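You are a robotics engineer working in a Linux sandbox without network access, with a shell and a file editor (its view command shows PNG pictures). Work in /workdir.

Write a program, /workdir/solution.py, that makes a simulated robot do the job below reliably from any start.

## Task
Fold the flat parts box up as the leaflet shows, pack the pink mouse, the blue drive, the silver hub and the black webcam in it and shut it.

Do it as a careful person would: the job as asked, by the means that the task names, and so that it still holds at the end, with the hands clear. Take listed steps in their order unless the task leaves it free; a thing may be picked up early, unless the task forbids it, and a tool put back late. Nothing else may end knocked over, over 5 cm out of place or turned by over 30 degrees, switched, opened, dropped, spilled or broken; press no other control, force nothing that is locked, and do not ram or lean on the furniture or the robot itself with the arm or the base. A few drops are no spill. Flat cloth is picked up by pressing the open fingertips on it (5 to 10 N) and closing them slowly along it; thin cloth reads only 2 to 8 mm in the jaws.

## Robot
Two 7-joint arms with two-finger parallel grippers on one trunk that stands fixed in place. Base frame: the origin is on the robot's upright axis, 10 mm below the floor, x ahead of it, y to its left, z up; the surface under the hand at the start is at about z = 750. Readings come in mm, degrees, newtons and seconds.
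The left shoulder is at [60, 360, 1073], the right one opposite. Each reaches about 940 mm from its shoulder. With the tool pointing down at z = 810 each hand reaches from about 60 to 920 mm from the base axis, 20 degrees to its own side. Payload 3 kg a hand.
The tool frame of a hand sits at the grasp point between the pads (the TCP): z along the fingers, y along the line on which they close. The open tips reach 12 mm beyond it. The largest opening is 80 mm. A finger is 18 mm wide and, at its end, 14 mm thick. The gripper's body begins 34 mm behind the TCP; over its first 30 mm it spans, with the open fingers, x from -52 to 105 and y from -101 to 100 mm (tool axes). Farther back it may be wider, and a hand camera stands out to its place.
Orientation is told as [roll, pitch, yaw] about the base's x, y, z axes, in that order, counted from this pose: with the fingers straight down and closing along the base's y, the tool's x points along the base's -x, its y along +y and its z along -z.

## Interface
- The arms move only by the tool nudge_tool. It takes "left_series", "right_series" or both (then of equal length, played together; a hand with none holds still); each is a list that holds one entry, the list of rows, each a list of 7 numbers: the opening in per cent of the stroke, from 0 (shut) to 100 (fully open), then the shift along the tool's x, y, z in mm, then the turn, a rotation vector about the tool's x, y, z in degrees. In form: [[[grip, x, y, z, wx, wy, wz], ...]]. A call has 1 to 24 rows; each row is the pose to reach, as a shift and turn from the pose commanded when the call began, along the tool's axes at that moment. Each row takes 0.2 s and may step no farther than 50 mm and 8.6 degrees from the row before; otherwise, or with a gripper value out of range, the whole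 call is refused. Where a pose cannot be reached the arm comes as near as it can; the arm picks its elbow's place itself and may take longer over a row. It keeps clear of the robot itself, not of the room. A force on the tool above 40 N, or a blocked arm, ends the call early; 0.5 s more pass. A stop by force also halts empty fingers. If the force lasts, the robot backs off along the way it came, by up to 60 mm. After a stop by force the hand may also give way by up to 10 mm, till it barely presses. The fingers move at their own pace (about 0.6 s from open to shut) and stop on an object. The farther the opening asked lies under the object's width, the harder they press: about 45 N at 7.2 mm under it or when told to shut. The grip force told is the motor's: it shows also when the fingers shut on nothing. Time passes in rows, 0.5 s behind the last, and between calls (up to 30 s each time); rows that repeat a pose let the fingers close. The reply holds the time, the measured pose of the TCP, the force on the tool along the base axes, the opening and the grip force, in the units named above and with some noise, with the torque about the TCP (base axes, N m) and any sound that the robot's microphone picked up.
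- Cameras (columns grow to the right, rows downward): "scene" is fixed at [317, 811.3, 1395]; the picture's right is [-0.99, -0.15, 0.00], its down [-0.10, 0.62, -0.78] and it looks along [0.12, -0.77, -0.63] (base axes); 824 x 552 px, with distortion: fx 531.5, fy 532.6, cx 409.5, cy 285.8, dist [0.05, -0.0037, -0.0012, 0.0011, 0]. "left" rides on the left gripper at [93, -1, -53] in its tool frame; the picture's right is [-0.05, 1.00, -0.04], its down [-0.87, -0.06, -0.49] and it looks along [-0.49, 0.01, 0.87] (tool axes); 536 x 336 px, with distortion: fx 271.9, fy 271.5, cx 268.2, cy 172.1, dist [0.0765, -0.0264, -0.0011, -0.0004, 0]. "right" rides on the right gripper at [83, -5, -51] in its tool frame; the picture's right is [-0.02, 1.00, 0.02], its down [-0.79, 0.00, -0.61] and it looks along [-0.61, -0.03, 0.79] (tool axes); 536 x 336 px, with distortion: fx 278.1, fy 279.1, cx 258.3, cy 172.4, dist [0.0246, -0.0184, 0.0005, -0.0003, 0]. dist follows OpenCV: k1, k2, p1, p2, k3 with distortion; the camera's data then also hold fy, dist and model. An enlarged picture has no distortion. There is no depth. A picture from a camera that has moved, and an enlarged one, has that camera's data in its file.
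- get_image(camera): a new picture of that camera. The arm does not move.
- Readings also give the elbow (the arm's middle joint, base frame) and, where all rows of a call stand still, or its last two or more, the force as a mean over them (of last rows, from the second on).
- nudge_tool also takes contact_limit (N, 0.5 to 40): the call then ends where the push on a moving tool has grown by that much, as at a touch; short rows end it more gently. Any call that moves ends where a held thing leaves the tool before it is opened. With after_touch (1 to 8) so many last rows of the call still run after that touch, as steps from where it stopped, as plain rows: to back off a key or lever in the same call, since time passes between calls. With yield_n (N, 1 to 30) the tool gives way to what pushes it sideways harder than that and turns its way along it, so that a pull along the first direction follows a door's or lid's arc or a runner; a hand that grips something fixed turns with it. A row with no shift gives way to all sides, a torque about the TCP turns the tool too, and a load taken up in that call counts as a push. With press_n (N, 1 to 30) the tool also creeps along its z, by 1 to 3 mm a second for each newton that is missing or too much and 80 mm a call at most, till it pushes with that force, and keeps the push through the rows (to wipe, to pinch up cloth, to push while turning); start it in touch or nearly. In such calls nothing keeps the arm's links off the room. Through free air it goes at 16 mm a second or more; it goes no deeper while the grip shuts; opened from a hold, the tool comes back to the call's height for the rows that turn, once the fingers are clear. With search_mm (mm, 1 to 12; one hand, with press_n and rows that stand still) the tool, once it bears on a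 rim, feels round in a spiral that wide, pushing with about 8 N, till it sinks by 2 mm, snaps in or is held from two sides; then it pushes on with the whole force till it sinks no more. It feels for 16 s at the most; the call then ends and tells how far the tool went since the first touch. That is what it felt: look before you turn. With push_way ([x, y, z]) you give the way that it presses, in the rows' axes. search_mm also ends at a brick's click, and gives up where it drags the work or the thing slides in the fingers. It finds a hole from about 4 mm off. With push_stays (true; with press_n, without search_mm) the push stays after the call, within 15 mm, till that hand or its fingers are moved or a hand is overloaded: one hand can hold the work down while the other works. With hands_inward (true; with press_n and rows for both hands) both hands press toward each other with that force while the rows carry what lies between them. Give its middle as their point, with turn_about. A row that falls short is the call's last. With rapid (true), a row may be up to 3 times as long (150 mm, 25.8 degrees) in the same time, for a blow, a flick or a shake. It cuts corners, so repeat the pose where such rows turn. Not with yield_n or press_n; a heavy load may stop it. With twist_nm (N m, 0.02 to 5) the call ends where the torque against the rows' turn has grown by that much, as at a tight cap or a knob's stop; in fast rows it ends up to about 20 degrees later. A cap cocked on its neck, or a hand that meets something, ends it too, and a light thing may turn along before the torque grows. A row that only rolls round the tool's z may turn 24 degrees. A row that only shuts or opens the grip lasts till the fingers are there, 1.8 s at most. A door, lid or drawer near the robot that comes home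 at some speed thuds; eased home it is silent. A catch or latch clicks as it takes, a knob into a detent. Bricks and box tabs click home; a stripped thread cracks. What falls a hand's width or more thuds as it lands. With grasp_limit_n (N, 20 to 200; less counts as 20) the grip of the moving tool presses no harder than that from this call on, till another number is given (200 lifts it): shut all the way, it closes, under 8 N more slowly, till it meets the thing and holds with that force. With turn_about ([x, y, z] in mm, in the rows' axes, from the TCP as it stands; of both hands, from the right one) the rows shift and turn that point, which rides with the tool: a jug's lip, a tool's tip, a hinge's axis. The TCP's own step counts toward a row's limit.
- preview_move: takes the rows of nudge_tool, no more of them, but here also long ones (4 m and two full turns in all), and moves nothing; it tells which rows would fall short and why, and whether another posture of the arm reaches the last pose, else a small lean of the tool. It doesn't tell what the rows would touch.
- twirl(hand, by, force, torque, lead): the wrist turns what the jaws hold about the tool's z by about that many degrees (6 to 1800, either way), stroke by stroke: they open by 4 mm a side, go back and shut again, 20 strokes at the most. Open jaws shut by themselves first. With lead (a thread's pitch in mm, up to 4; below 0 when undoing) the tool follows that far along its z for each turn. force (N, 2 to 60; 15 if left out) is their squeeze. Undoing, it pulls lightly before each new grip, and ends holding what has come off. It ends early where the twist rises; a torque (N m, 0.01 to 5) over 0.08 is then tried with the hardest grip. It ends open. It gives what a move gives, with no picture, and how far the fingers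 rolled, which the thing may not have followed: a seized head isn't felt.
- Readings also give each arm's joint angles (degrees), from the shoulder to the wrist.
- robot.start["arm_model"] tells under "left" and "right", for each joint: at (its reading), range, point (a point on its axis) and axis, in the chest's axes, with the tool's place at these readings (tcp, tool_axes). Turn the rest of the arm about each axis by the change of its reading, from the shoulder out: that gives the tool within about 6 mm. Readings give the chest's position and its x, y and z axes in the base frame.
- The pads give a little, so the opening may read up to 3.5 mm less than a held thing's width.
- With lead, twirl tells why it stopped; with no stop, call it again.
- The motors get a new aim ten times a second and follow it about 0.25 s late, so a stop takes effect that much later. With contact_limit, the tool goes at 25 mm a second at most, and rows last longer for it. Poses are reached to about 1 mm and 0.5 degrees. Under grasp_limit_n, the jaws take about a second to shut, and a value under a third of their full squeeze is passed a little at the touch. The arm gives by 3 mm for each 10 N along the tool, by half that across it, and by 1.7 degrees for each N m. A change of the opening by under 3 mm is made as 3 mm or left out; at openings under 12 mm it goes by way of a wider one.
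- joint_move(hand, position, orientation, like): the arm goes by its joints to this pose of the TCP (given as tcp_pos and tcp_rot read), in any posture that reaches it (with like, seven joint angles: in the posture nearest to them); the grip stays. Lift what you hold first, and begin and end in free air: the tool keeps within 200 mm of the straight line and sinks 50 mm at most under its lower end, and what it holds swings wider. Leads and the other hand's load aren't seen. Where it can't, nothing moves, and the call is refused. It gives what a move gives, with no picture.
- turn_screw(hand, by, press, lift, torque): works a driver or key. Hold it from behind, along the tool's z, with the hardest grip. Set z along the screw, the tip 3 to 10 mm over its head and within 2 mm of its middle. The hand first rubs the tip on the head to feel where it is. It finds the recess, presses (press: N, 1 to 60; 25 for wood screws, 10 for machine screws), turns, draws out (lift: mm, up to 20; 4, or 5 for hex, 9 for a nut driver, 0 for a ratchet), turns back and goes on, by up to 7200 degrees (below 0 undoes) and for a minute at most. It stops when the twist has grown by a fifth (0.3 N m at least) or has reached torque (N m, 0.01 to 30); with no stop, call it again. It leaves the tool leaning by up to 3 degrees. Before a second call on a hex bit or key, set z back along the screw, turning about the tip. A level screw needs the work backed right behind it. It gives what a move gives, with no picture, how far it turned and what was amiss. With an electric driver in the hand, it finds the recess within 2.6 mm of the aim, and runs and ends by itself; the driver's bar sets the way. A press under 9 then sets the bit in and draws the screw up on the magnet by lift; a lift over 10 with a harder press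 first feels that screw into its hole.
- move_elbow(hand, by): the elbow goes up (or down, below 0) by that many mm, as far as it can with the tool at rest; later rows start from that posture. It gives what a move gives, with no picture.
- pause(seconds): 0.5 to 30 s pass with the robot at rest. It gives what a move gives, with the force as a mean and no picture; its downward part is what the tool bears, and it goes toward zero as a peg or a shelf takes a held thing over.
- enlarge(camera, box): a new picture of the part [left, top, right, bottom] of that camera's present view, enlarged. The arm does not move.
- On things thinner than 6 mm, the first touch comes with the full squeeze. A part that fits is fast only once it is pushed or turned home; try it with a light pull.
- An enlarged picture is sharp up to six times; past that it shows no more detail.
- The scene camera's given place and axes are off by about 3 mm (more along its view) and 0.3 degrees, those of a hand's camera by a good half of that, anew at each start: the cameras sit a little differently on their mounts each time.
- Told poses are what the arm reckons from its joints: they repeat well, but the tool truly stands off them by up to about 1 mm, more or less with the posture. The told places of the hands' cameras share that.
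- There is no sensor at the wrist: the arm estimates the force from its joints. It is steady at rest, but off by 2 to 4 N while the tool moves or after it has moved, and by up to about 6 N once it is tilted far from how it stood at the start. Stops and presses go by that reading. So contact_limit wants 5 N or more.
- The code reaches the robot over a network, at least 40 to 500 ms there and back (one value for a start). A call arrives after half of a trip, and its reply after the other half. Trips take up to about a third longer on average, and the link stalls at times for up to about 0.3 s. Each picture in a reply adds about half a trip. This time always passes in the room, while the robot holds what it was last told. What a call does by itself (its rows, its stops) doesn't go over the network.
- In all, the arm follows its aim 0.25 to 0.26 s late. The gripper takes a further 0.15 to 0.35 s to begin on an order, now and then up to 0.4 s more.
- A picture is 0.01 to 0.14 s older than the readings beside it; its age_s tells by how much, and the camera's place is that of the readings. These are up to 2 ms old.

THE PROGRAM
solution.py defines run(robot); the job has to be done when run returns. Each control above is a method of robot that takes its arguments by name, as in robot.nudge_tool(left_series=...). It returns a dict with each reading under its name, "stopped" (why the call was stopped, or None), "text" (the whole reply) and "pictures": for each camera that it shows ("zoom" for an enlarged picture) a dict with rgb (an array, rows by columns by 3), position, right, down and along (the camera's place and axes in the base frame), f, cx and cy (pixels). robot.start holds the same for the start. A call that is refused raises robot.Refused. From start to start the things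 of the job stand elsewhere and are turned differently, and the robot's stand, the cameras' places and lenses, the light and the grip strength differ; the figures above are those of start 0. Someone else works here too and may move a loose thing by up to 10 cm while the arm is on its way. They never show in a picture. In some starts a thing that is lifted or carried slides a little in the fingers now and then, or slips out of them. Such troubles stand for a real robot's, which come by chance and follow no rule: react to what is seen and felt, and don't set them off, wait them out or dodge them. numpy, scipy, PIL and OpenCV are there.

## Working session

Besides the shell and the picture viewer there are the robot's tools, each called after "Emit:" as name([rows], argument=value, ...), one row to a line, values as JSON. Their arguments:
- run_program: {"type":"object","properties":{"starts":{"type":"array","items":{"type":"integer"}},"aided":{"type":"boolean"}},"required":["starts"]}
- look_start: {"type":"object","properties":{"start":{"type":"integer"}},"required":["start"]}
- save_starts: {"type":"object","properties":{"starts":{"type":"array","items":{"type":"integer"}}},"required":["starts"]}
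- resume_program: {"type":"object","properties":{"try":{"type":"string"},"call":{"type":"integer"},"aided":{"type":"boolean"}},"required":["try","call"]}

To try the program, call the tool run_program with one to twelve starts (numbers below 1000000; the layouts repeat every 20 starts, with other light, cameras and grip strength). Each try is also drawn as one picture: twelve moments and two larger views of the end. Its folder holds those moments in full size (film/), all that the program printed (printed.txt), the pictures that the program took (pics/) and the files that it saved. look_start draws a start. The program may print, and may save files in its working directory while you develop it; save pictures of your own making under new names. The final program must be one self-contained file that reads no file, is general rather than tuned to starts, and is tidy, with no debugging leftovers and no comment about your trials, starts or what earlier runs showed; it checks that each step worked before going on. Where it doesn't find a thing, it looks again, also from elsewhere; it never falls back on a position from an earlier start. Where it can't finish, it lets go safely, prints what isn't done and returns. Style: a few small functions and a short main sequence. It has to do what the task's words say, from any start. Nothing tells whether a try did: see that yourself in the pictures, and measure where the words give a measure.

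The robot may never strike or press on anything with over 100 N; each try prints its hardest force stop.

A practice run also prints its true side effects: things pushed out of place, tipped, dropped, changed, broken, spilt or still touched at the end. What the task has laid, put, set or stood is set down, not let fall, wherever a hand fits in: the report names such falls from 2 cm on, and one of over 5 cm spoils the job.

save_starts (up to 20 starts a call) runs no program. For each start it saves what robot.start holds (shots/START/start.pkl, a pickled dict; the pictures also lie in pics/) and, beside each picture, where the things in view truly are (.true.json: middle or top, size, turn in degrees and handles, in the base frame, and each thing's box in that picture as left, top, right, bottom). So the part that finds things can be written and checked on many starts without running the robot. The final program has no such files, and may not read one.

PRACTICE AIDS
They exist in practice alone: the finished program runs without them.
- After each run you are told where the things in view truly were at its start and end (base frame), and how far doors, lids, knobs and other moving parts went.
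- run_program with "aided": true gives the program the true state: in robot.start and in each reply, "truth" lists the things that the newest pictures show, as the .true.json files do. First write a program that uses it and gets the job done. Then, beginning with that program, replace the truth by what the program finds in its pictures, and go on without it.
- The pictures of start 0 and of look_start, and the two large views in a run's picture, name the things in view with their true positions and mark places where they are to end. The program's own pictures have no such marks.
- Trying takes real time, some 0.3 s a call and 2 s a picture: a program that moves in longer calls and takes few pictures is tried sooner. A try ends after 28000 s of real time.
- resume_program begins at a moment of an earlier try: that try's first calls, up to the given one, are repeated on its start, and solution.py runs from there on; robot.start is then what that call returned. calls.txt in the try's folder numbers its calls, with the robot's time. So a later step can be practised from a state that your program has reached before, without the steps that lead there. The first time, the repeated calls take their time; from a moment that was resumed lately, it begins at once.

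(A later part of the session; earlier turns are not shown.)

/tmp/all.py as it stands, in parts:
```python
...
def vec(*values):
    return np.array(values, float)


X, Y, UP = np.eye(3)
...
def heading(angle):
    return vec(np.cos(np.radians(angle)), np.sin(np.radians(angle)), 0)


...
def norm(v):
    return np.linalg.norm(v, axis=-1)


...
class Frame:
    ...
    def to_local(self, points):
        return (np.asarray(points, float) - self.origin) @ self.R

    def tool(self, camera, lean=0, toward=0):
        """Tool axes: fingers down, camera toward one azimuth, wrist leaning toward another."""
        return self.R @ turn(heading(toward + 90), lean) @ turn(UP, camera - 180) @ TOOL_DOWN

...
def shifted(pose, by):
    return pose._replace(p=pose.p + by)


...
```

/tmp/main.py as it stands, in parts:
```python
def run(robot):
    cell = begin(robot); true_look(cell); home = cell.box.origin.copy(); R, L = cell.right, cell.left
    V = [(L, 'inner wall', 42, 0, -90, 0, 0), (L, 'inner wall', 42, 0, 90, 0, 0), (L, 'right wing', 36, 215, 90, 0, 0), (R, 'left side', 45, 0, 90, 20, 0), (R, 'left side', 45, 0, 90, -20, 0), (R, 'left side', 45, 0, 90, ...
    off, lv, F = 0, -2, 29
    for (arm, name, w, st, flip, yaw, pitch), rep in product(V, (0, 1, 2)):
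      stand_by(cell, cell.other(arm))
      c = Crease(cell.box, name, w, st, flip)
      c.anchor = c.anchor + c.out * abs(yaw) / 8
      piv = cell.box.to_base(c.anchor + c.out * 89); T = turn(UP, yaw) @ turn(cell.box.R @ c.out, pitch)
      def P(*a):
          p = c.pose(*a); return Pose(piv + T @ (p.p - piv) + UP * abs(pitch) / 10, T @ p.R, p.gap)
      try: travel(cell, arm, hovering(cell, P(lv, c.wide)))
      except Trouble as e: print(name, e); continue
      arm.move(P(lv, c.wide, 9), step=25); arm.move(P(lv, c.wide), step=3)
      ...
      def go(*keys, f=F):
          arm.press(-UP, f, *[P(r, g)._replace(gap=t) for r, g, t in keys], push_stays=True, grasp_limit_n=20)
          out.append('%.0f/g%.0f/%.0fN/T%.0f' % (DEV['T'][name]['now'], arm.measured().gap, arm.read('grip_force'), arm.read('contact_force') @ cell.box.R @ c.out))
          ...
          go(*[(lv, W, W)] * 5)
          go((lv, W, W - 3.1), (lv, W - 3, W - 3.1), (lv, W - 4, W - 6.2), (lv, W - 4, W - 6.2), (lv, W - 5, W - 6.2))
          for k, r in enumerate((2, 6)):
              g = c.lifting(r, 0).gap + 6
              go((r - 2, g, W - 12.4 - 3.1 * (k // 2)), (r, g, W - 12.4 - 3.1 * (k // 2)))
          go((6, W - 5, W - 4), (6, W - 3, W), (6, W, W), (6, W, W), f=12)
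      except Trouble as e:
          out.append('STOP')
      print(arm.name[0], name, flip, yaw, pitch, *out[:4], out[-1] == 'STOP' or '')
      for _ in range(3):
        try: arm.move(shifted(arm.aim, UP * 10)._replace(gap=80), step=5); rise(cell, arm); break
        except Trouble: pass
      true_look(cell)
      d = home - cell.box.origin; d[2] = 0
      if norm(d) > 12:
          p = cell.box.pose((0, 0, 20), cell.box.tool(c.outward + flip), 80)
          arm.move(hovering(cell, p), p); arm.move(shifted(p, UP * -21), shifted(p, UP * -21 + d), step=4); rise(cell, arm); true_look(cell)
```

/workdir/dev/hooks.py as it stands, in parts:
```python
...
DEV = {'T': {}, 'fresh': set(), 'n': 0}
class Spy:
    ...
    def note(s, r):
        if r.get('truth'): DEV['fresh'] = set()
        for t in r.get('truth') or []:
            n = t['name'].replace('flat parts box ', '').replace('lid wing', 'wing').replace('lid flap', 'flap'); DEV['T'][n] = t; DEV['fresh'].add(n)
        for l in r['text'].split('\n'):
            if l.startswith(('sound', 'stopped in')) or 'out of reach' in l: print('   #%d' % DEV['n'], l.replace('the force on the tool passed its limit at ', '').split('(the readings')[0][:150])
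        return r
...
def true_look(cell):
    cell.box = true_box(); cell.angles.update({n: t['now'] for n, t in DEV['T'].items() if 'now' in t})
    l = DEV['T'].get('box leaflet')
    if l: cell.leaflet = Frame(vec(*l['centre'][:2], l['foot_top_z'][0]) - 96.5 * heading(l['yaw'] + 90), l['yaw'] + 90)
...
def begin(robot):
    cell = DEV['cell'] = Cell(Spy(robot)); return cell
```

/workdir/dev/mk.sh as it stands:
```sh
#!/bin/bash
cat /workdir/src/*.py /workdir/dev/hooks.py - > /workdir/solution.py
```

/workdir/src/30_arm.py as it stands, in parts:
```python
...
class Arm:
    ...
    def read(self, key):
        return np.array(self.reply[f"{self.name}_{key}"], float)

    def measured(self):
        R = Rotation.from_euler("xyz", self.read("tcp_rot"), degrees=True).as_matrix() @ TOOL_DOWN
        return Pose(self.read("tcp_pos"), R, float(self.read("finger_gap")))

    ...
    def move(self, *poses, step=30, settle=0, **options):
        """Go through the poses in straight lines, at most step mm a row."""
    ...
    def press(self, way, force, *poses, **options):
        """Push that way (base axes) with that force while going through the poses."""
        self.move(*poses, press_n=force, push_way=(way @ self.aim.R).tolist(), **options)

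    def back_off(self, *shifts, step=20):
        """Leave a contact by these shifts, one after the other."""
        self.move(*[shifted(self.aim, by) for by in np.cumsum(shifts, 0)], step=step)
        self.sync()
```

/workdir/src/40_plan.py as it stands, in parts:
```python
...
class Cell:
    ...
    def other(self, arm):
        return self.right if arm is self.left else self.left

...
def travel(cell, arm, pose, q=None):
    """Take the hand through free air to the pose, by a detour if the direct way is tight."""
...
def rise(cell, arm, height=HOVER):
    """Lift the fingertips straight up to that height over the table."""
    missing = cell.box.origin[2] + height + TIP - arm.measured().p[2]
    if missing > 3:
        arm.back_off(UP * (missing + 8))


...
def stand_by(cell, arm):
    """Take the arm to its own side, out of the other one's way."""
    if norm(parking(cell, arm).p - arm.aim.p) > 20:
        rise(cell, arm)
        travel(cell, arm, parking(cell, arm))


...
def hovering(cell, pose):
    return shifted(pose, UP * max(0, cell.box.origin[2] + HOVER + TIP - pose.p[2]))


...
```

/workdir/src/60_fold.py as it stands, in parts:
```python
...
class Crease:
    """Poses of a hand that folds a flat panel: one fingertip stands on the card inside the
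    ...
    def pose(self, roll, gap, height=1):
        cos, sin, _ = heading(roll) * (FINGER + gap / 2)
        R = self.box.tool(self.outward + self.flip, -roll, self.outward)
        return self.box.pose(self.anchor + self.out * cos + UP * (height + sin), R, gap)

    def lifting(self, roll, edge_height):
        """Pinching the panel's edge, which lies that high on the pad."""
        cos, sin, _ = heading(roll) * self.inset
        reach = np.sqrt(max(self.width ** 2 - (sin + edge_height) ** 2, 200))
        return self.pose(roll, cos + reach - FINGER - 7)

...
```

Emit:
run_program(starts=[17], aided=true)

```text
start 17: the program ran to its end; ended at 400 s after 252 calls; force stops 10, the hardest at 57 N; side effects: none; picture: runs/042_start17/film.png
truly, at the start (base frame, mm): flat parts box middle [518.0, 16.0, 740.0], turned -23.0 degrees; pink mouse middle [631.0, -185.0, 754.0], turned 101.0 degrees; flat parts box inside top [519.0, 18.0, 742.0], turned -23.0 degrees; blue drive middle [373.0, -176.0, 747.0], turned -147.0 degrees; silver hub middle [588.0, -366.0, 747.0], turned -155.0 degrees; black webcam middle [405.0, -311.0, 752.0], turned -49.0 degrees; flat parts box back wall middle [559.0, 113.0, 740.0], turned to -0.0 degrees (shut 90.0, open 0.0); flat parts box lid middle [597.0, 204.0, 740.0], turned to 0.0 degrees (shut 90.0, open 0.0); flat parts box right lid wing middle [703.0, 162.0, 740.0], turned to 0.0 degrees (shut 90.0, open 0.0); flat parts box right back ear middle [673.0, 64.0, 740.0], turned to 0.0 degrees (shut 90.0, open 0.0); flat parts box lid flap middle [633.0, 291.0, 740.0], turned to 0.0 degrees (shut 90.0, open 0.0); flat parts box right side middle [633.0, -32.0, 740.0], turned to 0.0 degrees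 (shut 90.0, open 0.0); flat parts box left lid wing middle [493.0, 251.0, 740.0], turned to 0.0 degrees (shut 90.0, open 0.0); flat parts box left back ear middle [444.0, 160.0, 740.0], turned to 0.0 degrees (shut 90.0, open 0.0); flat parts box left side middle [404.0, 64.0, 740.0], turned to 0.0 degrees (shut 90.0, open 0.0); box leaflet middle [858.0, -88.0, 872.0], turned -99.0 degrees
truly, at the end (base frame, mm): flat parts box middle [525.0, 16.0, 740.0], turned -23.0 degrees; pink mouse middle [631.0, -185.0, 754.0], turned 101.0 degrees; flat parts box inside top [525.0, 17.0, 742.0], turned -23.0 degrees; flat parts box front wall middle [483.0, -80.0, 740.0], turned to 0.0 degrees (shut 90.0, open 0.0); flat parts box back wall middle [566.0, 112.0, 740.0], turned to -0.0 degrees (shut 90.0, open 0.0); flat parts box left side middle [411.0, 65.0, 741.0], turned to 1.0 degrees (shut 90.0, open 0.0); flat parts box wall top middle [473.0, -104.0, 740.0], turned to 0.4 degrees (shut 90.0, open 0.0); flat parts box right side middle [639.0, -33.0, 740.0], turned to 0.1 degrees (shut 90.0, open 0.0); flat parts box inner wall middle [463.0, -127.0, 741.0], turned to 0.6 degrees (shut 90.0, open 0.0); flat parts box left back ear middle [452.0, 160.0, 741.0], turned to 0.0 degrees (shut 90.0, open 0.0); flat parts box left front ear middle [368.0, -33.0, 741.0], turned to 0.0 degrees (shut 90.0, open 0.0); flat parts box right back ear middle [680.0, 62.0, 740.0], turned to 0.0 degrees (shut 90.0, open 0.0); flat parts box right front ear middle [596.0, -131.0, 740.0], turned to 0.1 degrees (shut 90.0, open 0.0); flat parts box lid middle [605.0, 202.0, 740.0], turned to 0.0 degrees (shut 90.0, open 0.0); flat parts box left lid wing middle [502.0, 250.0, 740.0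], turned to 0.0 degrees (shut 90.0, open 0.0); flat parts box right lid wing middle [711.0, 160.0, 740.0], turned to 0.1 degrees (shut 90.0, open 0.0)
truly, parts that move: flat parts box back wall turns from 90 (shut) to 0 (open) degrees: -0 at the start, -0.1 to -0 on the way, -0 at the end; flat parts box lid turns from 90 (shut) to 0 (open) degrees: 0 at the start, -0.1 to 0 on the way, 0 at the end; flat parts box right lid wing turns from 90 (shut) to 0 (open) degrees: 0 at the start, 0 to 12.6 on the way, 0.1 at the end; flat parts box right back ear turns from 90 (shut) to 0 (open) degrees: 0 at the start, 0 to 0 on the way, 0 at the end; flat parts box lid flap turns from 90 (shut) to 0 (open) degrees: 0 at the start, 0 to 0.1 on the way, 0.1 at the end; flat parts box right side turns from 90 (shut) to 0 (open) degrees: 0 at the start, 0 to 0.1 on the way, 0.1 at the end; flat parts box left lid wing turns from 90 (shut) to 0 (open) degrees: 0 at the start, 0 to 0 on the way, 0 at the end; flat parts box left back ear turns from 90 (shut) to 0 (open) degrees: 0 at the start, 0 to 0.1 on the way, 0 at the end
l inner wall -90 0 0 0/g80/0N/T-7 -0/g75/8N/T-1 2/g75/17N/T4 5/g74/18N/T4 
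l inner wall -90 0 0 1/g80/0N/T-8 1/g76/4N/T-2 3/g74/18N/T1 5/g74/18N/T3 
l inner wall -90 0 0 1/g80/0N/T-7 0/g76/6N/T-1 2/g75/18N/T3 5/g75/18N/T1 
l inner wall 90 0 0 1/g80/0N/T-7 1/g75/5N/T1 2/g74/18N/T5 5/g74/18N/T4 
l inner wall 90 0 0 1/g80/0N/T-7 0/g76/7N/T-3 2/g75/18N/T2 5/g75/18N/T4 
l inner wall 90 0 0 1/g80/0N/T-8 0/g75/6N/T1 2/g74/17N/T4 5/g74/18N/T3 
l right wing 90 0 0 0/g75/0N/T-15 0/g69/4N/T-1 6/g69/18N/T3 13/g68/18N/T4 
l right wing 90 0 0 0/g75/0N/T-12 0/g71/8N/T-1 5/g70/18N/T1 13/g70/18N/T-2 
l right wing 90 0 0 0/g75/0N/T-15 0/g70/6N/T-4 6/g70/18N/T-0 12/g69/19N/T-1 
r left side 90 20 0 0/g80/0N/T4 0/g75/8N/T7 3/g74/19N/T4 9/g73/17N/T5 
r left side 90 20 0 0/g80/0N/T2 -0/g75/6N/T8 3/g72/15N/T5 8/g72/14N/T7 
   #121 stopped in row 2 (right hand): 40 N 
r left side 90 20 0 0/g80/0N/T4 -0/g75/4N/T8 STOP True
r left side 90 -20 0 1/g80/0N/T3 1/g75/5N/T5 4/g70/13N/T6 9/g70/10N/T10 
   #144 stopped in row 3 (right hand): 40 N 
r left side 90 -20 0 0/g80/0N/T3 -0/g74/5N/T4 3/g72/18N/T5 9/g72/16N/T8 True
   #152 stopped in row 2 (right hand): 49 N 
r left side 90 -20 0 0/g80/0N/T2 0/g76/8N/T7 STOP True
   #164 stopped in row 2 (right hand): 51 N 
r left side 90 0 10 1/g80/0N/T1 1/g76/8N/T7 4/g75/19N/T6 STOP True
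   #176 stopped in row 2 (right hand): 46 N 
r left side 90 0 10 1/g80/0N/T3 1/g75/3N/T7 4/g74/17N/T7 STOP True
   #187 stopped in row 2 (right hand): 40 N 
r left side 90 0 10 0/g80/0N/T1 0/g75/7N/T7 STOP True
r left side 90 0 -10 1/g80/0N/T3 0/g75/4N/T8 1/g70/0N/T4 1/g66/0N/T3 
   #207 stopped in row 3 (right hand): 44 N 
r left side 90 0 -10 1/g80/0N/T2 STOP True
   #215 stopped in row 2 (right hand): 57 N 
r left side 90 0 -10 1/g80/0N/T0 1/g75/4N/T5 STOP True
   #224 stopped in row 2 (right hand): 40 N 
r left side 90 0 -25 1/g80/0N/T1 1/g76/7N/T7 4/g72/15N/T6 STOP True
r left side 90 0 -25 1/g80/0N/T1 0/g75/5N/T4 3/g71/9N/T4 6/g71/9N/T7 
   #247 stopped in row 2 (right hand): 40 N 
r left side 90 0 -25 0/g80/0N/T2 0/g75/4N/T4 3/g71/13N/T4 STOP True
```

```bash
cd /workdir
python3 - <<'E'
s=open('/tmp/main.py').read()
a=s.index('    V = ['); b=s.index('      stand_by')
s=s[:a]+'''    V = [(R, 90, 1.5), (R, 90, 3), (R, 90, 4.5), (L, -90, 2), (L, -90, 3.5), (L, -90, 5)]
    off, lv, F, name, w, st, yaw, pitch = 0, -2, 29, 'left side', 45, 0, 0, 0
    for (arm, flip, pre), rep in product(V, (0, 1, 2, 3)):
'''+s[b:]
s=s.replace("P(r, g)._replace(gap=t)","shifted(P(r, g), cell.box.R @ c.out * pre)._replace(gap=t)").replace("name, flip, yaw, pitch, *out","pre, *out")
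open('/tmp/main.py','w').write(s)
E
dev/mk.sh < /tmp/main.py
```

```text
(no output)
```

Emit:
run_program(starts=[17], aided=true)

```text
start 17: the program ran to its end; ended at 328 s after 217 calls; force stops 18, the hardest at 67 N; side effects: none; picture: runs/043_start17/film.png
truly, at the start (base frame, mm): flat parts box middle [518.0, 16.0, 740.0], turned -23.0 degrees; pink mouse middle [631.0, -185.0, 754.0], turned 101.0 degrees; flat parts box inside top [519.0, 18.0, 742.0], turned -23.0 degrees; blue drive middle [373.0, -176.0, 747.0], turned -147.0 degrees; silver hub middle [588.0, -366.0, 747.0], turned -155.0 degrees; black webcam middle [405.0, -311.0, 752.0], turned -49.0 degrees; flat parts box back wall middle [559.0, 113.0, 740.0], turned to -0.0 degrees (shut 90.0, open 0.0); flat parts box lid middle [597.0, 204.0, 740.0], turned to 0.0 degrees (shut 90.0, open 0.0); flat parts box right lid wing middle [703.0, 162.0, 740.0], turned to 0.0 degrees (shut 90.0, open 0.0); flat parts box right back ear middle [673.0, 64.0, 740.0], turned to 0.0 degrees (shut 90.0, open 0.0); flat parts box lid flap middle [633.0, 291.0, 740.0], turned to 0.0 degrees (shut 90.0, open 0.0); flat parts box right side middle [633.0, -32.0, 740.0], turned to 0.0 degrees (shut 90.0, open 0.0); flat parts box left lid wing middle [493.0, 251.0, 740.0], turned to 0.0 degrees (shut 90.0, open 0.0); flat parts box left back ear middle [444.0, 160.0, 740.0], turned to 0.0 degrees (shut 90.0, open 0.0); flat parts box left side middle [404.0, 64.0, 740.0], turned to 0.0 degrees (shut 90.0, open 0.0); box leaflet middle [858.0, -88.0, 872.0], turned -99.0 degrees
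truly, at the end (base frame, mm): flat parts box middle [520.0, 14.0, 740.0], turned -23.0 degrees; pink mouse middle [631.0, -185.0, 754.0], turned 101.0 degrees; flat parts box inside top [521.0, 16.0, 742.0], turned -23.0 degrees; silver hub middle [588.0, -366.0, 747.0], turned -155.0 degrees; black webcam middle [405.0, -311.0, 752.0], turned -49.0 degrees; flat parts box left side middle [406.0, 63.0, 740.0], turned to 0.0 degrees (shut 90.0, open 0.0); flat parts box left back ear middle [447.0, 158.0, 740.0], turned to 0.0 degrees (shut 90.0, open 0.0); flat parts box left front ear middle [364.0, -35.0, 740.0], turned to 0.0 degrees (shut 90.0, open 0.0); flat parts box back wall middle [561.0, 110.0, 740.0], turned to -0.0 degrees (shut 90.0, open 0.0); flat parts box front wall middle [479.0, -82.0, 740.0], turned to 0.0 degrees (shut 90.0, open 0.0); flat parts box wall top middle [469.0, -106.0, 740.0], turned to -0.0 degrees (shut 90.0, open 0.0); flat parts box inner wall middle [459.0, -129.0, 740.0], turned to -0.0 degrees (shut 90.0, open 0.0); flat parts box left lid wing middle [496.0, 249.0, 740.0], turned to 0.0 degrees (shut 90.0, open 0.0); flat parts box lid middle [600.0, 201.0, 740.0], turned to 0.0 degrees (shut 90.0, open 0.0); flat parts box right side middle [634.0, -34.0, 740.0], turned to 0.1 degrees (shut 90.0, open 0.0); flat parts box right back ear middle [675.0, 61.0, 740.0], turned to 0.1 degrees (shut 90.0, open 0.0)
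truly, parts that move: flat parts box back wall turns from 90 (shut) to 0 (open) degrees: -0 at the start, -0 to -0 on the way, -0 at the end; flat parts box lid turns from 90 (shut) to 0 (open) degrees: 0 at the start, 0 to 0 on the way, 0 at the end; flat parts box right lid wing turns from 90 (shut) to 0 (open) degrees: 0 at the start, 0 to 0 on the way, 0 at the end; flat parts box right back ear turns from 90 (shut) to 0 (open) degrees: 0 at the start, 0 to 0.1 on the way, 0.1 at the end; flat parts box lid flap turns from 90 (shut) to 0 (open) degrees: 0 at the start, 0 to 0 on the way, 0 at the end; flat parts box right side turns from 90 (shut) to 0 (open) degrees: 0 at the start, 0 to 0.1 on the way, 0.1 at the end; flat parts box left lid wing turns from 90 (shut) to 0 (open) degrees: 0 at the start, 0 to 0 on the way, 0 at the end; flat parts box left back ear turns from 90 (shut) to 0 (open) degrees: 0 at the start, 0 to 0.1 on the way, 0 at the end
   #7 stopped in row 2 (right hand): 45 N 
r 1.5 0/g80/0N/T-0 -0/g75/8N/T3 STOP True
r 1.5 1/g80/0N/T-1 1/g76/5N/T3 4/g74/18N/T4 10/g74/17N/T7 
r 1.5 0/g80/0N/T-2 -0/g75/5N/T6 3/g71/10N/T5 9/g70/9N/T8 
   #35 stopped in row 2 (right hand): 47 N 
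r 1.5 0/g80/0N/T-1 -0/g75/6N/T6 STOP True
r 3 0/g80/0N/T-4 0/g75/8N/T4 4/g71/15N/T6 9/g71/14N/T7 
   #52 stopped in row 3 (right hand): 40 N 
r 3 0/g80/0N/T-5 STOP True
r 3 0/g80/0N/T-3 -0/g75/5N/T3 3/g75/17N/T4 9/g75/18N/T3 
   #71 stopped in row 2 (right hand): 56 N 
r 3 0/g80/0N/T-3 0/g75/6N/T3 3/g74/18N/T3 STOP True
   #83 stopped in row 2 (right hand): 56 N 
r 4.5 1/g80/0N/T-7 0/g75/4N/T0 4/g74/17N/T4 STOP True
   #92 stopped in row 2 (right hand): 67 N 
r 4.5 1/g80/0N/T-7 1/g75/5N/T0 4/g74/18N/T3 STOP True
r 4.5 0/g80/0N/T-8 0/g75/2N/T-2 3/g71/14N/T-1 9/g71/10N/T2 
   #112 stopped in row 3 (right hand): 48 N 
r 4.5 0/g80/0N/T-7 STOP True
   #121 stopped in row 2 (left hand): 47 N 
l 2 0/g80/0N/T5 0/g75/1N/T10 STOP True
   #128 stopped in row 4 (left hand): 50 N 
l 2 0/g80/0N/T5 STOP True
   #135 stopped in row 4 (left hand): 52 N 
l 2 0/g80/1N/T4 STOP True
   #142 stopped in row 3 (left hand): 48 N 
l 2 0/g80/0N/T6 STOP True
   #149 stopped in row 3 (left hand): 47 N 
l 3.5 1/g80/0N/T1 STOP True
   #158 stopped in row 2 (left hand): 54 N 
l 3.5 1/g80/0N/T-1 1/g75/7N/T6 4/g75/17N/T8 STOP True
   #169 stopped in row 2 (left hand): 47 N 
l 3.5 1/g80/0N/T2 0/g75/8N/T10 STOP True
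   #176 stopped in row 4 (left hand): 55 N 
l 3.5 1/g80/0N/T3 STOP True
   #185 stopped in row 2 (left hand): 59 N 
l 5 0/g80/0N/T-0 0/g75/5N/T8 3/g75/17N/T8 STOP True
   #195 stopped in row 4 (left hand): 49 N 
l 5 1/g80/0N/T-2 STOP True
   #205 stopped in row 2 (left hand): 44 N 
l 5 0/g80/0N/T-0 0/g76/8N/T7 3/g74/19N/T8 10/g73/17N/T13 True
l 5 0/g80/0N/T-3 -0/g75/7N/T5 3/g75/18N/T7 9/g74/19N/T10
```

```bash
cd /workdir
dev/mk.sh <<'E'
def run(robot):
    cell = begin(robot); true_look(cell); arm = cell.left; stand_by(cell, cell.right)
    for name, flip, F, first in (('right side', 90, 29, 10), ('left side', -90, 29, 10), ('left side', -90, 29, 10), ('left side', -90, 22, 10), ('left side', -90, 22, 10), ('left side', -90, 15, 10)):
      c = Crease(cell.box, name, 45, 0, flip); P = c.pose; lv = -2
      travel(cell, arm, hovering(cell, P(lv, c.wide)))
      arm.move(P(lv, c.wide, 9), step=25); arm.move(P(lv, c.wide), step=3)
      def show(tag):
          m = arm.measured(); f = arm.read('contact_force') @ cell.box.R; p = cell.box.to_local(m.p + m.R[:, 2] * 12)
          print(tag, 'a%.1f g%.1f %.0fN T%.0f P%.0f u%.1f z%.1f roll%.1f' % (DEV['T'][name]['now'], m.gap, arm.read('grip_force'), f @ c.out, f[2], p @ c.out, p[2], np.degrees(np.arcsin(m.R[:, 2] @ cell.box.R @ c.out))), DEV['T']['flat parts box']['centre'][0])
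      def go(tag, *keys, f=F):
          arm.press(-UP, f, *[P(r, g)._replace(gap=t) for r, g, t in keys], push_stays=True, grasp_limit_n=20); show(tag)
      print(name, F)
      try:
          go('press', *[(lv, 80, 80)] * 3, f=first)
          go('g77', *[(lv, 78, 76.9)] * 2, f=first)
          go('g74', *[(lv, 76, 73.8)] * 2, f=first)
          go('P', *[(lv, 76, 73.8)] * 5)
          go('r0.5', *[(0.5, 76, 73.8)] * 2)
          go('g71', *[(0.5, 76, 70.7)] * 2)
          go('r3', *[(3, 76, 70.7)] * 2)
          go('g68', *[(3, 76, 67.6)] * 2)
          go('r6', *[(6, 75, 67.6)] * 2)
      except Trouble as e:
          show('STOP'); print(arm.reply['text'][:400].split('clock')[0])
      for _ in range(3):
        try: arm.move(shifted(arm.aim, UP * 10)._replace(gap=80), step=5); rise(cell, arm); break
        except Trouble: pass
      true_look(cell)
E
```

```text
(no output)
```

Emit:
run_program(starts=[17], aided=true)

```text
start 17: the program ran to its end; ended at 118 s after 71 calls; force stops 5, the hardest at 48 N; side effects: none; picture: runs/044_start17/film.png
truly, at the start (base frame, mm): flat parts box middle [518.0, 16.0, 740.0], turned -23.0 degrees; pink mouse middle [631.0, -185.0, 754.0], turned 101.0 degrees; flat parts box inside top [519.0, 18.0, 742.0], turned -23.0 degrees; blue drive middle [373.0, -176.0, 747.0], turned -147.0 degrees; silver hub middle [588.0, -366.0, 747.0], turned -155.0 degrees; black webcam middle [405.0, -311.0, 752.0], turned -49.0 degrees; flat parts box back wall middle [559.0, 113.0, 740.0], turned to -0.0 degrees (shut 90.0, open 0.0); flat parts box lid middle [597.0, 204.0, 740.0], turned to 0.0 degrees (shut 90.0, open 0.0); flat parts box right lid wing middle [703.0, 162.0, 740.0],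 turned to 0.0 degrees (shut 90.0, open 0.0); flat parts box right back ear middle [673.0, 64.0, 740.0], turned to 0.0 degrees (shut 90.0, open 0.0); flat parts box lid flap middle [633.0, 291.0, 740.0], turned to 0.0 degrees (shut 90.0, open 0.0); flat parts box right side middle [633.0, -32.0, 740.0], turned to 0.0 degrees (shut 90.0, open 0.0); flat parts box left lid wing middle [493.0, 251.0, 740.0], turned to 0.0 degrees (shut 90.0, open 0.0); flat parts box left back ear middle [444.0, 160.0, 740.0], turned to 0.0 degrees (shut 90.0, open 0.0); flat parts box left side middle [404.0, 64.0, 740.0], turned to 0.0 degrees (shut 90.0, open 0.0); box leaflet middle [858.0, -88.0, 872.0], turned -99.0 degrees
truly, at the end (base frame, mm): flat parts box middle [551.0, 4.0, 740.0], turned -21.0 degrees; pink mouse middle [640.0, -195.0, 754.0], turned 102.0 degrees; flat parts box inside top [552.0, 5.0, 742.0], turned -21.0 degrees; silver hub middle [588.0, -366.0, 747.0], turned -155.0 degrees; black webcam middle [405.0, -311.0, 752.0], turned -49.0 degrees; flat parts box left side middle [435.0, 48.0, 740.0], turned to 0.0 degrees (shut 90.0, open 0.0); flat parts box left back ear middle [472.0, 145.0, 740.0], turned to 0.0 degrees (shut 90.0, open 0.0); flat parts box left front ear middle [397.0, -52.0, 740.0], turned to 0.0 degrees (shut 90.0, open 0.0); flat parts box back wall middle [588.0, 101.0, 740.0], turned to -0.0 degrees (shut 90.0, open 0.0); flat parts box front wall middle [514.0, -94.0, 740.0], turned to 0.0 degrees (shut 90.0, open 0.0); flat parts box wall top middle [505.0, -118.0, 740.0], turned to -0.0 degrees (shut 90.0, open 0.0); flat parts box inner wall middle [496.0, -141.0, 740.0], turned to 0.0 degrees (shut 90.0, open 0.0); flat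 parts box left lid wing middle [518.0, 237.0, 740.0], turned to 0.0 degrees (shut 90.0, open 0.0); flat parts box lid middle [623.0, 194.0, 740.0], turned to -0.0 degrees (shut 90.0, open 0.0); flat parts box right side middle [667.0, -40.0, 740.0], turned to 0.1 degrees (shut 90.0, open 0.0); flat parts box right back ear middle [704.0, 57.0, 740.0], turned to 0.1 degrees (shut 90.0, open 0.0)
truly, parts that move: flat parts box back wall turns from 90 (shut) to 0 (open) degrees: -0 at the start, -0 to -0 on the way, -0 at the end; flat parts box lid turns from 90 (shut) to 0 (open) degrees: 0 at the start, 0 to 0 on the way, -0 at the end; flat parts box right lid wing turns from 90 (shut) to 0 (open) degrees: 0 at the start, 0 to 0 on the way, 0 at the end; flat parts box right back ear turns from 90 (shut) to 0 (open) degrees: 0 at the start, 0 to 0.1 on the way, 0.1 at the end; flat parts box lid flap turns from 90 (shut) to 0 (open) degrees: 0 at the start, 0 to 0 on the way, 0 at the end; flat parts box right side turns from 90 (shut) to 0 (open) degrees: 0 at the start, 0 to 10 on the way, 0.1 at the end; flat parts box left lid wing turns from 90 (shut) to 0 (open) degrees: 0 at the start, 0 to 0 on the way, 0 at the end; flat parts box left back ear turns from 90 (shut) to 0 (open) degrees: 0 at the start, 0 to 0 on the way, 0 at the end
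right side 29
press a0.0 g79.8 0N T-2 P8 u110.9 z2.6 roll-1.7 518.0
g77 a0.0 g76.6 0N T-2 P10 u110.6 z2.6 roll-1.7 519.0
g74 a-0.0 g75.1 5N T-1 P10 u110.1 z2.4 roll-1.7 519.0
P a-0.0 g74.8 4N T-12 P31 u110.1 z2.2 roll-1.7 519.0
r0.5 a1.1 g75.1 5N T-7 P25 u110.2 z2.8 roll-0.7 519.0
g71 a0.8 g74.8 15N T-8 P29 u110.3 z2.7 roll-0.9 520.0
r3 a4.9 g74.5 14N T-7 P29 u110.4 z4.3 roll1.5 520.0
g68 a5.1 g74.2 18N T-5 P29 u110.5 z4.4 roll1.6 520.0
r6 a10.0 g73.9 19N T-5 P28 u110.3 z6.7 roll4.4 520.0
left side 29
press a0.0 g80.0 0N T4 P8 u110.3 z1.7 roll-1.8 516.0
g77 a0.0 g76.8 0N T4 P8 u109.2 z1.9 roll-1.8 516.0
g74 a-0.0 g74.5 3N T7 P11 u108.8 z1.9 roll-1.8 516.0
P a-0.0 g74.5 3N T11 P29 u108.8 z1.8 roll-1.7 516.0
r0.5 a0.4 g74.2 2N T12 P30 u107.4 z1.8 roll-1.4 517.0
g71 a0.1 g74.2 12N T11 P29 u107.2 z1.7 roll-1.5 518.0
r3 a3.8 g73.9 11N T13 P32 u107.0 z3.3 roll0.6 518.0
g68 a4.1 g73.9 19N T11 P29 u106.6 z3.4 roll0.7 518.0
   #27 stopped in row 2 (left hand): 48 N 
STOP a0.2 g79.8 0N T0 P2 u106.3 z5.0 roll1.7 528.0

left side 29
press a0.2 g80.0 1N T6 P9 u110.4 z2.0 roll-1.8 530.0
g77 a0.2 g77.1 0N T4 P8 u109.3 z1.9 roll-1.8 530.0
g74 a0.0 g73.9 0N T3 P8 u107.4 z1.9 roll-1.9 532.0
P a0.0 g73.9 0N T8 P28 u107.3 z1.7 roll-1.8 532.0
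r0.5 a0.0 g73.7 0N T12 P26 u107.1 z1.7 roll-1.6 532.0
g71 a0.1 g73.4 10N T12 P28 u107.0 z1.8 roll-1.6 532.0
   #39 stopped in row 2 (left hand): 47 N 
STOP a1.1 g70.8 0N T0 P2 u106.0 z3.3 roll-0.2 535.0

left side 22
press a1.1 g79.8 0N T4 P9 u110.1 z1.9 roll-1.7 536.0
g77 a1.1 g76.6 0N T5 P11 u109.2 z2.0 roll-1.8 535.0
   #47 stopped in row 2 (left hand): 40 N 
STOP a0.8 g73.4 0N T2 P2 u108.5 z2.0 roll-1.8 537.0

left side 22
press a0.8 g79.5 0N T5 P11 u110.1 z2.0 roll-1.7 538.0
g77 a0.8 g76.3 0N T5 P10 u109.5 z1.8 roll-1.8 537.0
g74 a0.7 g73.4 0N T6 P11 u108.4 z2.0 roll-1.8 538.0
P a0.7 g73.4 0N T9 P21 u108.4 z2.0 roll-1.8 538.0
r0.5 a1.3 g73.1 0N T8 P21 u107.3 z2.2 roll-1.1 539.0
g71 a1.3 g72.8 11N T8 P22 u107.1 z2.2 roll-1.1 539.0
r3 a4.8 g72.5 9N T9 P21 u106.0 z3.7 roll1.0 540.0
g68 a4.6 g71.9 18N T8 P23 u105.8 z3.6 roll0.9 540.0
   #61 stopped in row 2 (left hand): 41 N 
STOP a0.0 g71.6 1N T1 P0 u105.0 z5.7 roll2.6 547.0

left side 15
press a0.0 g79.8 1N T5 P11 u110.3 z2.0 roll-1.7 550.0
g77 a0.0 g77.1 1N T4 P10 u109.6 z2.1 roll-1.8 549.0
   #69 stopped in row 2 (left hand): 40 N 
STOP a0.0 g73.9 0N T1 P2 u108.8 z2.1 roll-1.8 551.0
```

```bash
cd /workdir && dev/mk.sh <<'E'
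def run(robot):
    cell = begin(robot); true_look(cell); home = cell.box.origin.copy(); R, L = cell.right, cell.left
    V = [(L, 'flap', 36, 0, 90), (L, 'inner wall', 42, 0, -90), (R, 'inner wall', 42, 0, -90), (L, 'left side', 45, 0, -90)]
    lv, F = -2, 29
    for (arm, name, w, st, flip), rep in product(V, (0, 1, 2, 3)):
      stand_by(cell, cell.other(arm))
      c = Crease(cell.box, name, w, st, flip); P = c.pose
      try: travel(cell, arm, hovering(cell, P(lv, c.wide)))
      except Trouble as e: print(name, e); continue
      arm.move(P(lv, c.wide, 9), step=25); arm.move(P(lv, c.wide), step=3)
      out = []
      def go(*keys, f=F):
          arm.press(-UP, f, *[P(r, g)._replace(gap=t) for r, g, t in keys], push_stays=True, grasp_limit_n=20)
          out.append('%.0f/g%.0f/%.0fN/T%.0f' % (DEV['T'][name]['now'], arm.measured().gap, arm.read('grip_force'), arm.read('contact_force') @ cell.box.R @ c.out))
      W = c.wide
      try:
          go(*[(lv, W, W)] * 5)
          go((lv, W, W - 3.1), (lv, W - 3, W - 3.1), (lv, W - 4, W - 6.2), (lv, W - 4, W - 6.2), (lv, W - 5, W - 6.2))
          for k, r in enumerate((2, 6)):
              g = c.lifting(r, 0).gap + 6
              go((r - 2, g, W - 12.4 - 3.1 * (k // 2)), (r, g, W - 12.4 - 3.1 * (k // 2)))
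          go((6, W - 5, W - 4), (6, W - 3, W), (6, W, W), (6, W, W), f=12)
      except Trouble as e:
          out.append('STOP')
      print(arm.name[0], name, *out[:4], out[-1] == 'STOP' or '')
      for _ in range(3):
        try: arm.move(shifted(arm.aim, UP * 10)._replace(gap=80), step=5); rise(cell, arm); break
        except Trouble: pass
      true_look(cell)
      d = home - cell.box.origin; d[2] = 0
      if norm(d) > 10:
          p = cell.box.pose((0, 0, 20), cell.box.tool(c.outward + flip), 80)
          travel(cell, arm, hovering(cell, p)); arm.move(p); arm.move(shifted(p, UP * -21), shifted(p, UP * -21 + d), step=4); rise(cell, arm); true_look(cell)
E
```

```text
(no output)
```

Emit:
run_program(starts=[2], aided=true)

```text
start 2: the program ran to its end; ended at 251 s after 171 calls; force stops 4, the hardest at 53 N; side effects: none; picture: runs/045_start2/film.png
truly, at the start (base frame, mm): flat parts box middle [616.0, 100.0, 738.0], turned 21.0 degrees; pink mouse middle [461.0, -157.0, 752.0], turned -139.0 degrees; flat parts box inside top [616.0, 102.0, 740.0], turned 21.0 degrees; blue drive middle [570.0, -201.0, 745.0], turned -138.0 degrees; silver hub middle [607.0, -281.0, 745.0], turned -22.0 degrees; black webcam middle [425.0, -291.0, 750.0], turned -49.0 degrees; flat parts box right side middle [733.0, 144.0, 738.0], turned to 0.0 degrees (shut 90.0, open 0.0); flat parts box right back ear middle [696.0, 241.0, 738.0], turned to 0.0 degrees (shut 90.0, open 0.0); flat parts box back wall middle [580.0, 198.0, 738.0], turned to -0.0 degrees (shut 90.0, open 0.0); flat parts box right front ear middle [770.0, 44.0, 738.0], turned to -0.0 degrees (shut 90.0, open 0.0); flat parts box front wall middle [653.0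, 2.0, 738.0], turned to -0.0 degrees (shut 90.0, open 0.0); flat parts box right lid wing middle [651.0, 333.0, 738.0], turned to 0.0 degrees (shut 90.0, open 0.0); flat parts box lid middle [545.0, 290.0, 738.0], turned to -0.0 degrees (shut 90.0, open 0.0); flat parts box wall top middle [662.0, -22.0, 738.0], turned to -0.0 degrees (shut 90.0, open 0.0); box leaflet middle [933.0, 114.0, 870.0], turned -95.0 degrees; flat parts box left side middle [500.0, 56.0, 738.0], turned to 0.0 degrees (shut 90.0, open 0.0)
truly, at the end (base frame, mm): flat parts box middle [619.0, 100.0, 739.0], turned 23.0 degrees; pink mouse middle [461.0, -157.0, 752.0], turned -139.0 degrees; flat parts box inside top [619.0, 102.0, 740.0], turned 23.0 degrees; blue drive middle [570.0, -201.0, 745.0], turned -138.0 degrees; silver hub middle [607.0, -281.0, 745.0], turned -22.0 degrees; black webcam middle [425.0, -291.0, 750.0], turned -49.0 degrees; flat parts box back wall middle [579.0, 197.0, 739.0], turned to -0.0 degrees (shut 90.0, open 0.0); flat parts box front wall middle [659.0, 4.0, 739.0], turned to 0.0 degrees (shut 90.0, open 0.0); flat parts box left side middle [505.0, 53.0, 739.0], turned to 1.0 degrees (shut 90.0, open 0.0); flat parts box right side middle [734.0, 148.0, 739.0], turned to 0.1 degrees (shut 90.0, open 0.0); flat parts box wall top middle [669.0, -20.0, 739.0], turned to 0.5 degrees (shut 90.0, open 0.0); flat parts box inner wall middle [679.0, -43.0, 739.0], turned to 0.6 degrees (shut 90.0, open 0.0); flat parts box left back ear middle [465.0, 148.0, 739.0], turned to 0.0 degrees (shut 90.0, open 0.0); flat parts box left front ear middle [546.0, -46.0, 739.0], turned to 0.0 degrees (shut 90.0, open 0.0); flat parts box right back ear middle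 [694.0, 244.0, 739.0], turned to 0.0 degrees (shut 90.0, open 0.0); flat parts box right front ear middle [775.0, 50.0, 739.0], turned to 0.1 degrees (shut 90.0, open 0.0)
truly, parts that move: flat parts box right side turns from 90 (shut) to 0 (open) degrees: 0 at the start, 0 to 0.1 on the way, 0.1 at the end; flat parts box right back ear turns from 90 (shut) to 0 (open) degrees: 0 at the start, 0 to 0 on the way, 0 at the end; flat parts box back wall turns from 90 (shut) to 0 (open) degrees: -0 at the start, -0.1 to -0 on the way, -0 at the end; flat parts box right front ear turns from 90 (shut) to 0 (open) degrees: -0 at the start, -0 to 0.1 on the way, 0.1 at the end; flat parts box front wall turns from 90 (shut) to 0 (open) degrees: -0 at the start, -0 to 0.1 on the way, 0 at the end; flat parts box right lid wing turns from 90 (shut) to 0 (open) degrees: 0 at the start, 0 to 0.1 on the way, 0.1 at the end; flat parts box lid turns from 90 (shut) to 0 (open) degrees: -0 at the start, -0 to 0.1 on the way, -0 at the end; flat parts box wall top turns from 90 (shut) to 0 (open) degrees: -0 at the start, -0 to 6 on the way, 0.5 at the end
l flap 0/g75/0N/T3 0/g72/11N/T10 5/g71/17N/T9 11/g71/18N/T9 
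l flap 0/g75/0N/T4 0/g72/11N/T10 5/g71/17N/T9 11/g71/18N/T10 
l flap 0/g75/0N/T5 0/g72/11N/T10 5/g71/17N/T8 11/g71/19N/T12 
l flap 0/g75/0N/T5 0/g72/11N/T9 5/g71/17N/T8 11/g71/18N/T11 
l inner wall 0/g79/0N/T-17 -0/g74/0N/T-6 2/g72/17N/T0 5/g72/15N/T-1 
l inner wall 1/g80/0N/T-12 0/g76/7N/T-3 2/g75/17N/T3 6/g75/19N/T1 
l inner wall 0/g79/0N/T-14 0/g75/6N/T-6 2/g74/18N/T-2 6/g74/18N/T-0 
l inner wall 1/g80/0N/T-15 0/g76/6N/T-5 2/g75/17N/T1 6/g74/19N/T-0 
r inner wall 0/g80/0N/T2 0/g76/9N/T4 2/g75/18N/T6 5/g75/17N/T7 
r inner wall 1/g80/0N/T0 1/g76/10N/T3 2/g75/19N/T5 5/g74/17N/T7 
r inner wall 1/g80/0N/T1 0/g77/10N/T3 2/g75/18N/T5 5/g75/17N/T5 
r inner wall 1/g80/0N/T2 1/g76/10N/T4 2/g75/17N/T4 5/g74/19N/T7 
   #137 stopped in row 3 (left hand): 41 N 
l left side 0/g80/0N/T6 STOP True
   #145 stopped in row 2 (left hand): 42 N 
l left side 0/g80/0N/T5 0/g75/8N/T11 STOP True
   #153 stopped in row 2 (left hand): 41 N 
l left side 1/g80/0N/T5 0/g76/6N/T9 STOP True
   #165 stopped in row 2 (left hand): 53 N 
l left side 1/g80/0N/T5 1/g75/5N/T9 STOP True
```

```bash
cd /workdir
cat > /tmp/main.py <<'E'
def trial(cell, arm, tag, pt, out, cam, lv=-2, F=29, n=4, roll=6):
    res = ''
    for rep in range(n):
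      box = cell.box; o = heading(out)
      c = Crease(box, 'left side', 45, 0, cam - out); c.outward = out; c.out = o; c.anchor = vec(*pt, 0) - o * 89; P = c.pose
      if rep == 0:
          stand_by(cell, cell.other(arm))
          try: travel(cell, arm, hovering(cell, P(lv, c.wide)))
          except Trouble as e: print(tag, e); return
      arm.move(P(lv, c.wide, 9), step=25); arm.move(P(lv, c.wide), step=3)
      def go(*keys, f=F):
          arm.press(-UP, f, *[P(r, g)._replace(gap=t) for r, g, t in keys], push_stays=True, grasp_limit_n=20)
      W = 80; stage = 'a'
      try:
          go(*[(lv, W, W)] * 4)
          go((lv, W, W - 3.1), (lv, W - 3, W - 3.1), (lv, W - 4, W - 6.2), (lv, W - 5, W - 6.2)); stage = 'b'
          go((0, 75, W - 12.4), (2, 75, W - 12.4)); stage = 'c'
          go((4, 75, W - 12.4), (roll, 75, W - 12.4)); stage = 'd'
          res += ' ok(g%.0f,%.0fN)' % (arm.measured().gap, arm.read('grip_force'))
          go((roll, W - 5, W - 4), (roll, W - 3, W), (roll, W, W), (roll, W, W), f=12)
      except Trouble as e:
          res += ' STOP' + stage
      for _ in range(3):
        try: arm.move(shifted(arm.aim, UP * 10)._replace(gap=80), step=5); arm.back_off(UP * 12); break
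        except Trouble: pass
      true_look(cell)
      d = HOME[0] - cell.box.origin; d[2] = 0
      if norm(d) > 14:
          p = cell.box.pose((0, 0, 20), cell.box.tool(cam), 80)
          arm.move(p); arm.move(shifted(p, UP * -21), shifted(p, UP * -21 + d), step=4); arm.back_off(UP * 22); true_look(cell)
    rise(cell, arm); print(arm.name[0], tag, res)
HOME = []
E
cp /tmp/main.py dev/trial.py; sed -i "s/l.startswith(('sound', 'stopped in'))/l.startswith(('sound', 'stopped in')) and not DEV.get('quiet')/" dev/hooks.py
cat dev/trial.py - <<'E' | dev/mk.sh
def run(robot):
    cell = begin(robot); true_look(cell); HOME.append(cell.box.origin.copy()); R, L = cell.right, cell.left; DEV['quiet'] = 1
    trial(cell, R, 'inner wall left edge', (-96.8, -160), 180, 270, roll=4)
    trial(cell, R, 'inner wall front edge', (0, -175.3), -90, 180)
    trial(cell, R, 'inner wall front edge cam0', (0, -175.3), -90, 0)
    trial(cell, R, 'left front ear end', (-119, -136.5), -90, 180)
    trial(cell, R, 'left front ear outer', (-144, -97), 180, 270)
    trial(cell, R, 'left back ear outer', (-144.5, 94), 180, 270)
    trial(cell, R, 'left side y-60', (-146.5, -60), 180, 270)
    trial(cell, R, 'left side y60', (-146.5, 60), 180, 270)
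    trial(cell, L, 'flap left edge', (-85.7, 297.4), 162.4, 72.4, roll=4)
    trial(cell, L, 'left wing 240', (-133.2, 240), 180, 90)
E
```

```text
(no output)
```

Emit:
run_program(starts=[17], aided=true)

```text
start 17: the program ran to its end; ended at 493 s after 342 calls; force stops 24, the hardest at 70 N; side effects: none; picture: runs/046_start17/film.png
truly, at the start (base frame, mm): flat parts box middle [518.0, 16.0, 740.0], turned -23.0 degrees; pink mouse middle [631.0, -185.0, 754.0], turned 101.0 degrees; flat parts box inside top [519.0, 18.0, 742.0], turned -23.0 degrees; blue drive middle [373.0, -176.0, 747.0], turned -147.0 degrees; silver hub middle [588.0, -366.0, 747.0], turned -155.0 degrees; black webcam middle [405.0, -311.0, 752.0], turned -49.0 degrees; flat parts box back wall middle [559.0, 113.0, 740.0], turned to -0.0 degrees (shut 90.0, open 0.0); flat parts box lid middle [597.0, 204.0, 740.0], turned to 0.0 degrees (shut 90.0, open 0.0); flat parts box right lid wing middle [703.0, 162.0, 740.0], turned to 0.0 degrees (shut 90.0, open 0.0); flat parts box right back ear middle [673.0, 64.0, 740.0], turned to 0.0 degrees (shut 90.0, open 0.0); flat parts box lid flap middle [633.0, 291.0, 740.0], turned to 0.0 degrees (shut 90.0, open 0.0); flat parts box right side middle [633.0, -32.0, 740.0], turned to 0.0 degrees (shut 90.0, open 0.0); flat parts box left lid wing middle [493.0, 251.0, 740.0], turned to 0.0 degrees (shut 90.0, open 0.0); flat parts box left back ear middle [444.0, 160.0, 740.0], turned to 0.0 degrees (shut 90.0, open 0.0); flat parts box left side middle [404.0, 64.0, 740.0], turned to 0.0 degrees (shut 90.0, open 0.0); box leaflet middle [858.0, -88.0, 872.0], turned -99.0 degrees
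truly, at the end (base frame, mm): flat parts box middle [526.0, 14.0, 740.0], turned -28.0 degrees; pink mouse middle [631.0, -185.0, 754.0], turned 101.0 degrees; flat parts box inside top [526.0, 16.0, 742.0], turned -28.0 degrees; blue drive middle [373.0, -176.0, 747.0], turned -147.0 degrees; silver hub middle [588.0, -366.0, 747.0], turned -155.0 degrees; black webcam middle [405.0, -311.0, 752.0], turned -49.0 degrees; flat parts box left lid wing middle [521.0, 250.0, 740.0], turned to 0.0 degrees (shut 90.0, open 0.0); flat parts box lid middle [621.0, 194.0, 740.0], turned to 0.0 degrees (shut 90.0, open 0.0); flat parts box lid flap middle [665.0, 278.0, 740.0], turned to 0.1 degrees (shut 90.0, open 0.0); flat parts box left back ear middle [464.0, 164.0, 741.0], turned to 1.1 degrees (shut 90.0, open 0.0); flat parts box back wall middle [574.0, 107.0, 740.0], turned to 0.0 degrees (shut 90.0, open 0.0); flat parts box right lid wing middle [723.0, 143.0, 740.0], turned to 0.3 degrees (shut 90.0, open 0.0); flat parts box left side middle [416.0, 73.0, 740.0], turned to 0.0 degrees (shut 90.0, open 0.0); flat parts box right back ear middle [684.0, 48.0, 741.0], turned to 0.8 degrees (shut 90.0, open 0.0); flat parts box right side middle [635.0, -44.0, 740.0], turned to 0.1 degrees (shut 90.0, open 0.0); flat parts box left front ear middle [366.0, -22.0, 741.0], turned to 0.5 degrees (shut 90.0, open 0.0)
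truly, parts that move: flat parts box back wall turns from 90 (shut) to 0 (open) degrees: -0 at the start, -0.1 to 0.9 on the way, 0 at the end; flat parts box lid turns from 90 (shut) to 0 (open) degrees: 0 at the start, 0 to 0.1 on the way, 0 at the end; flat parts box right lid wing turns from 90 (shut) to 0 (open) degrees: 0 at the start, 0 to 0.3 on the way, 0.3 at the end; flat parts box right back ear turns from 90 (shut) to 0 (open) degrees: 0 at the start, 0 to 0.9 on the way, 0.8 at the end; flat parts box lid flap turns from 90 (shut) to 0 (open) degrees: 0 at the start, 0 to 5 on the way, 0.1 at the end; flat parts box right side turns from 90 (shut) to 0 (open) degrees: 0 at the start, 0 to 0.1 on the way, 0.1 at the end; flat parts box left lid wing turns from 90 (shut) to 0 (open) degrees: 0 at the start, 0 to 10.8 on the way, 0 at the end; flat parts box left back ear turns from 90 (shut) to 0 (open) degrees: 0 at the start, 0 to 1.6 on the way, 1.1 at the end
r inner wall left edge  ok(g67,0N) STOPa ok(g67,0N) ok(g68,0N)
r inner wall front edge  STOPa ok(g74,18N) ok(g73,17N) STOPa
r inner wall front edge cam0  ok(g76,18N) STOPb STOPa STOPb
r left front ear end  STOPb STOPa STOPa STOPa
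r left front ear outer  STOPa STOPb ok(g75,18N) STOPa
r left back ear outer  STOPb ok(g75,18N) ok(g74,18N) ok(g72,18N)
r left side y-60  ok(g72,17N) ok(g71,14N) STOPb STOPa
r left side y60  STOPb STOPb STOPa ok(g75,17N)
l flap left edge  STOPa STOPa ok(g74,18N) ok(g68,0N)
l left wing 240  STOPa STOPa STOPa ok(g75,18N)
```

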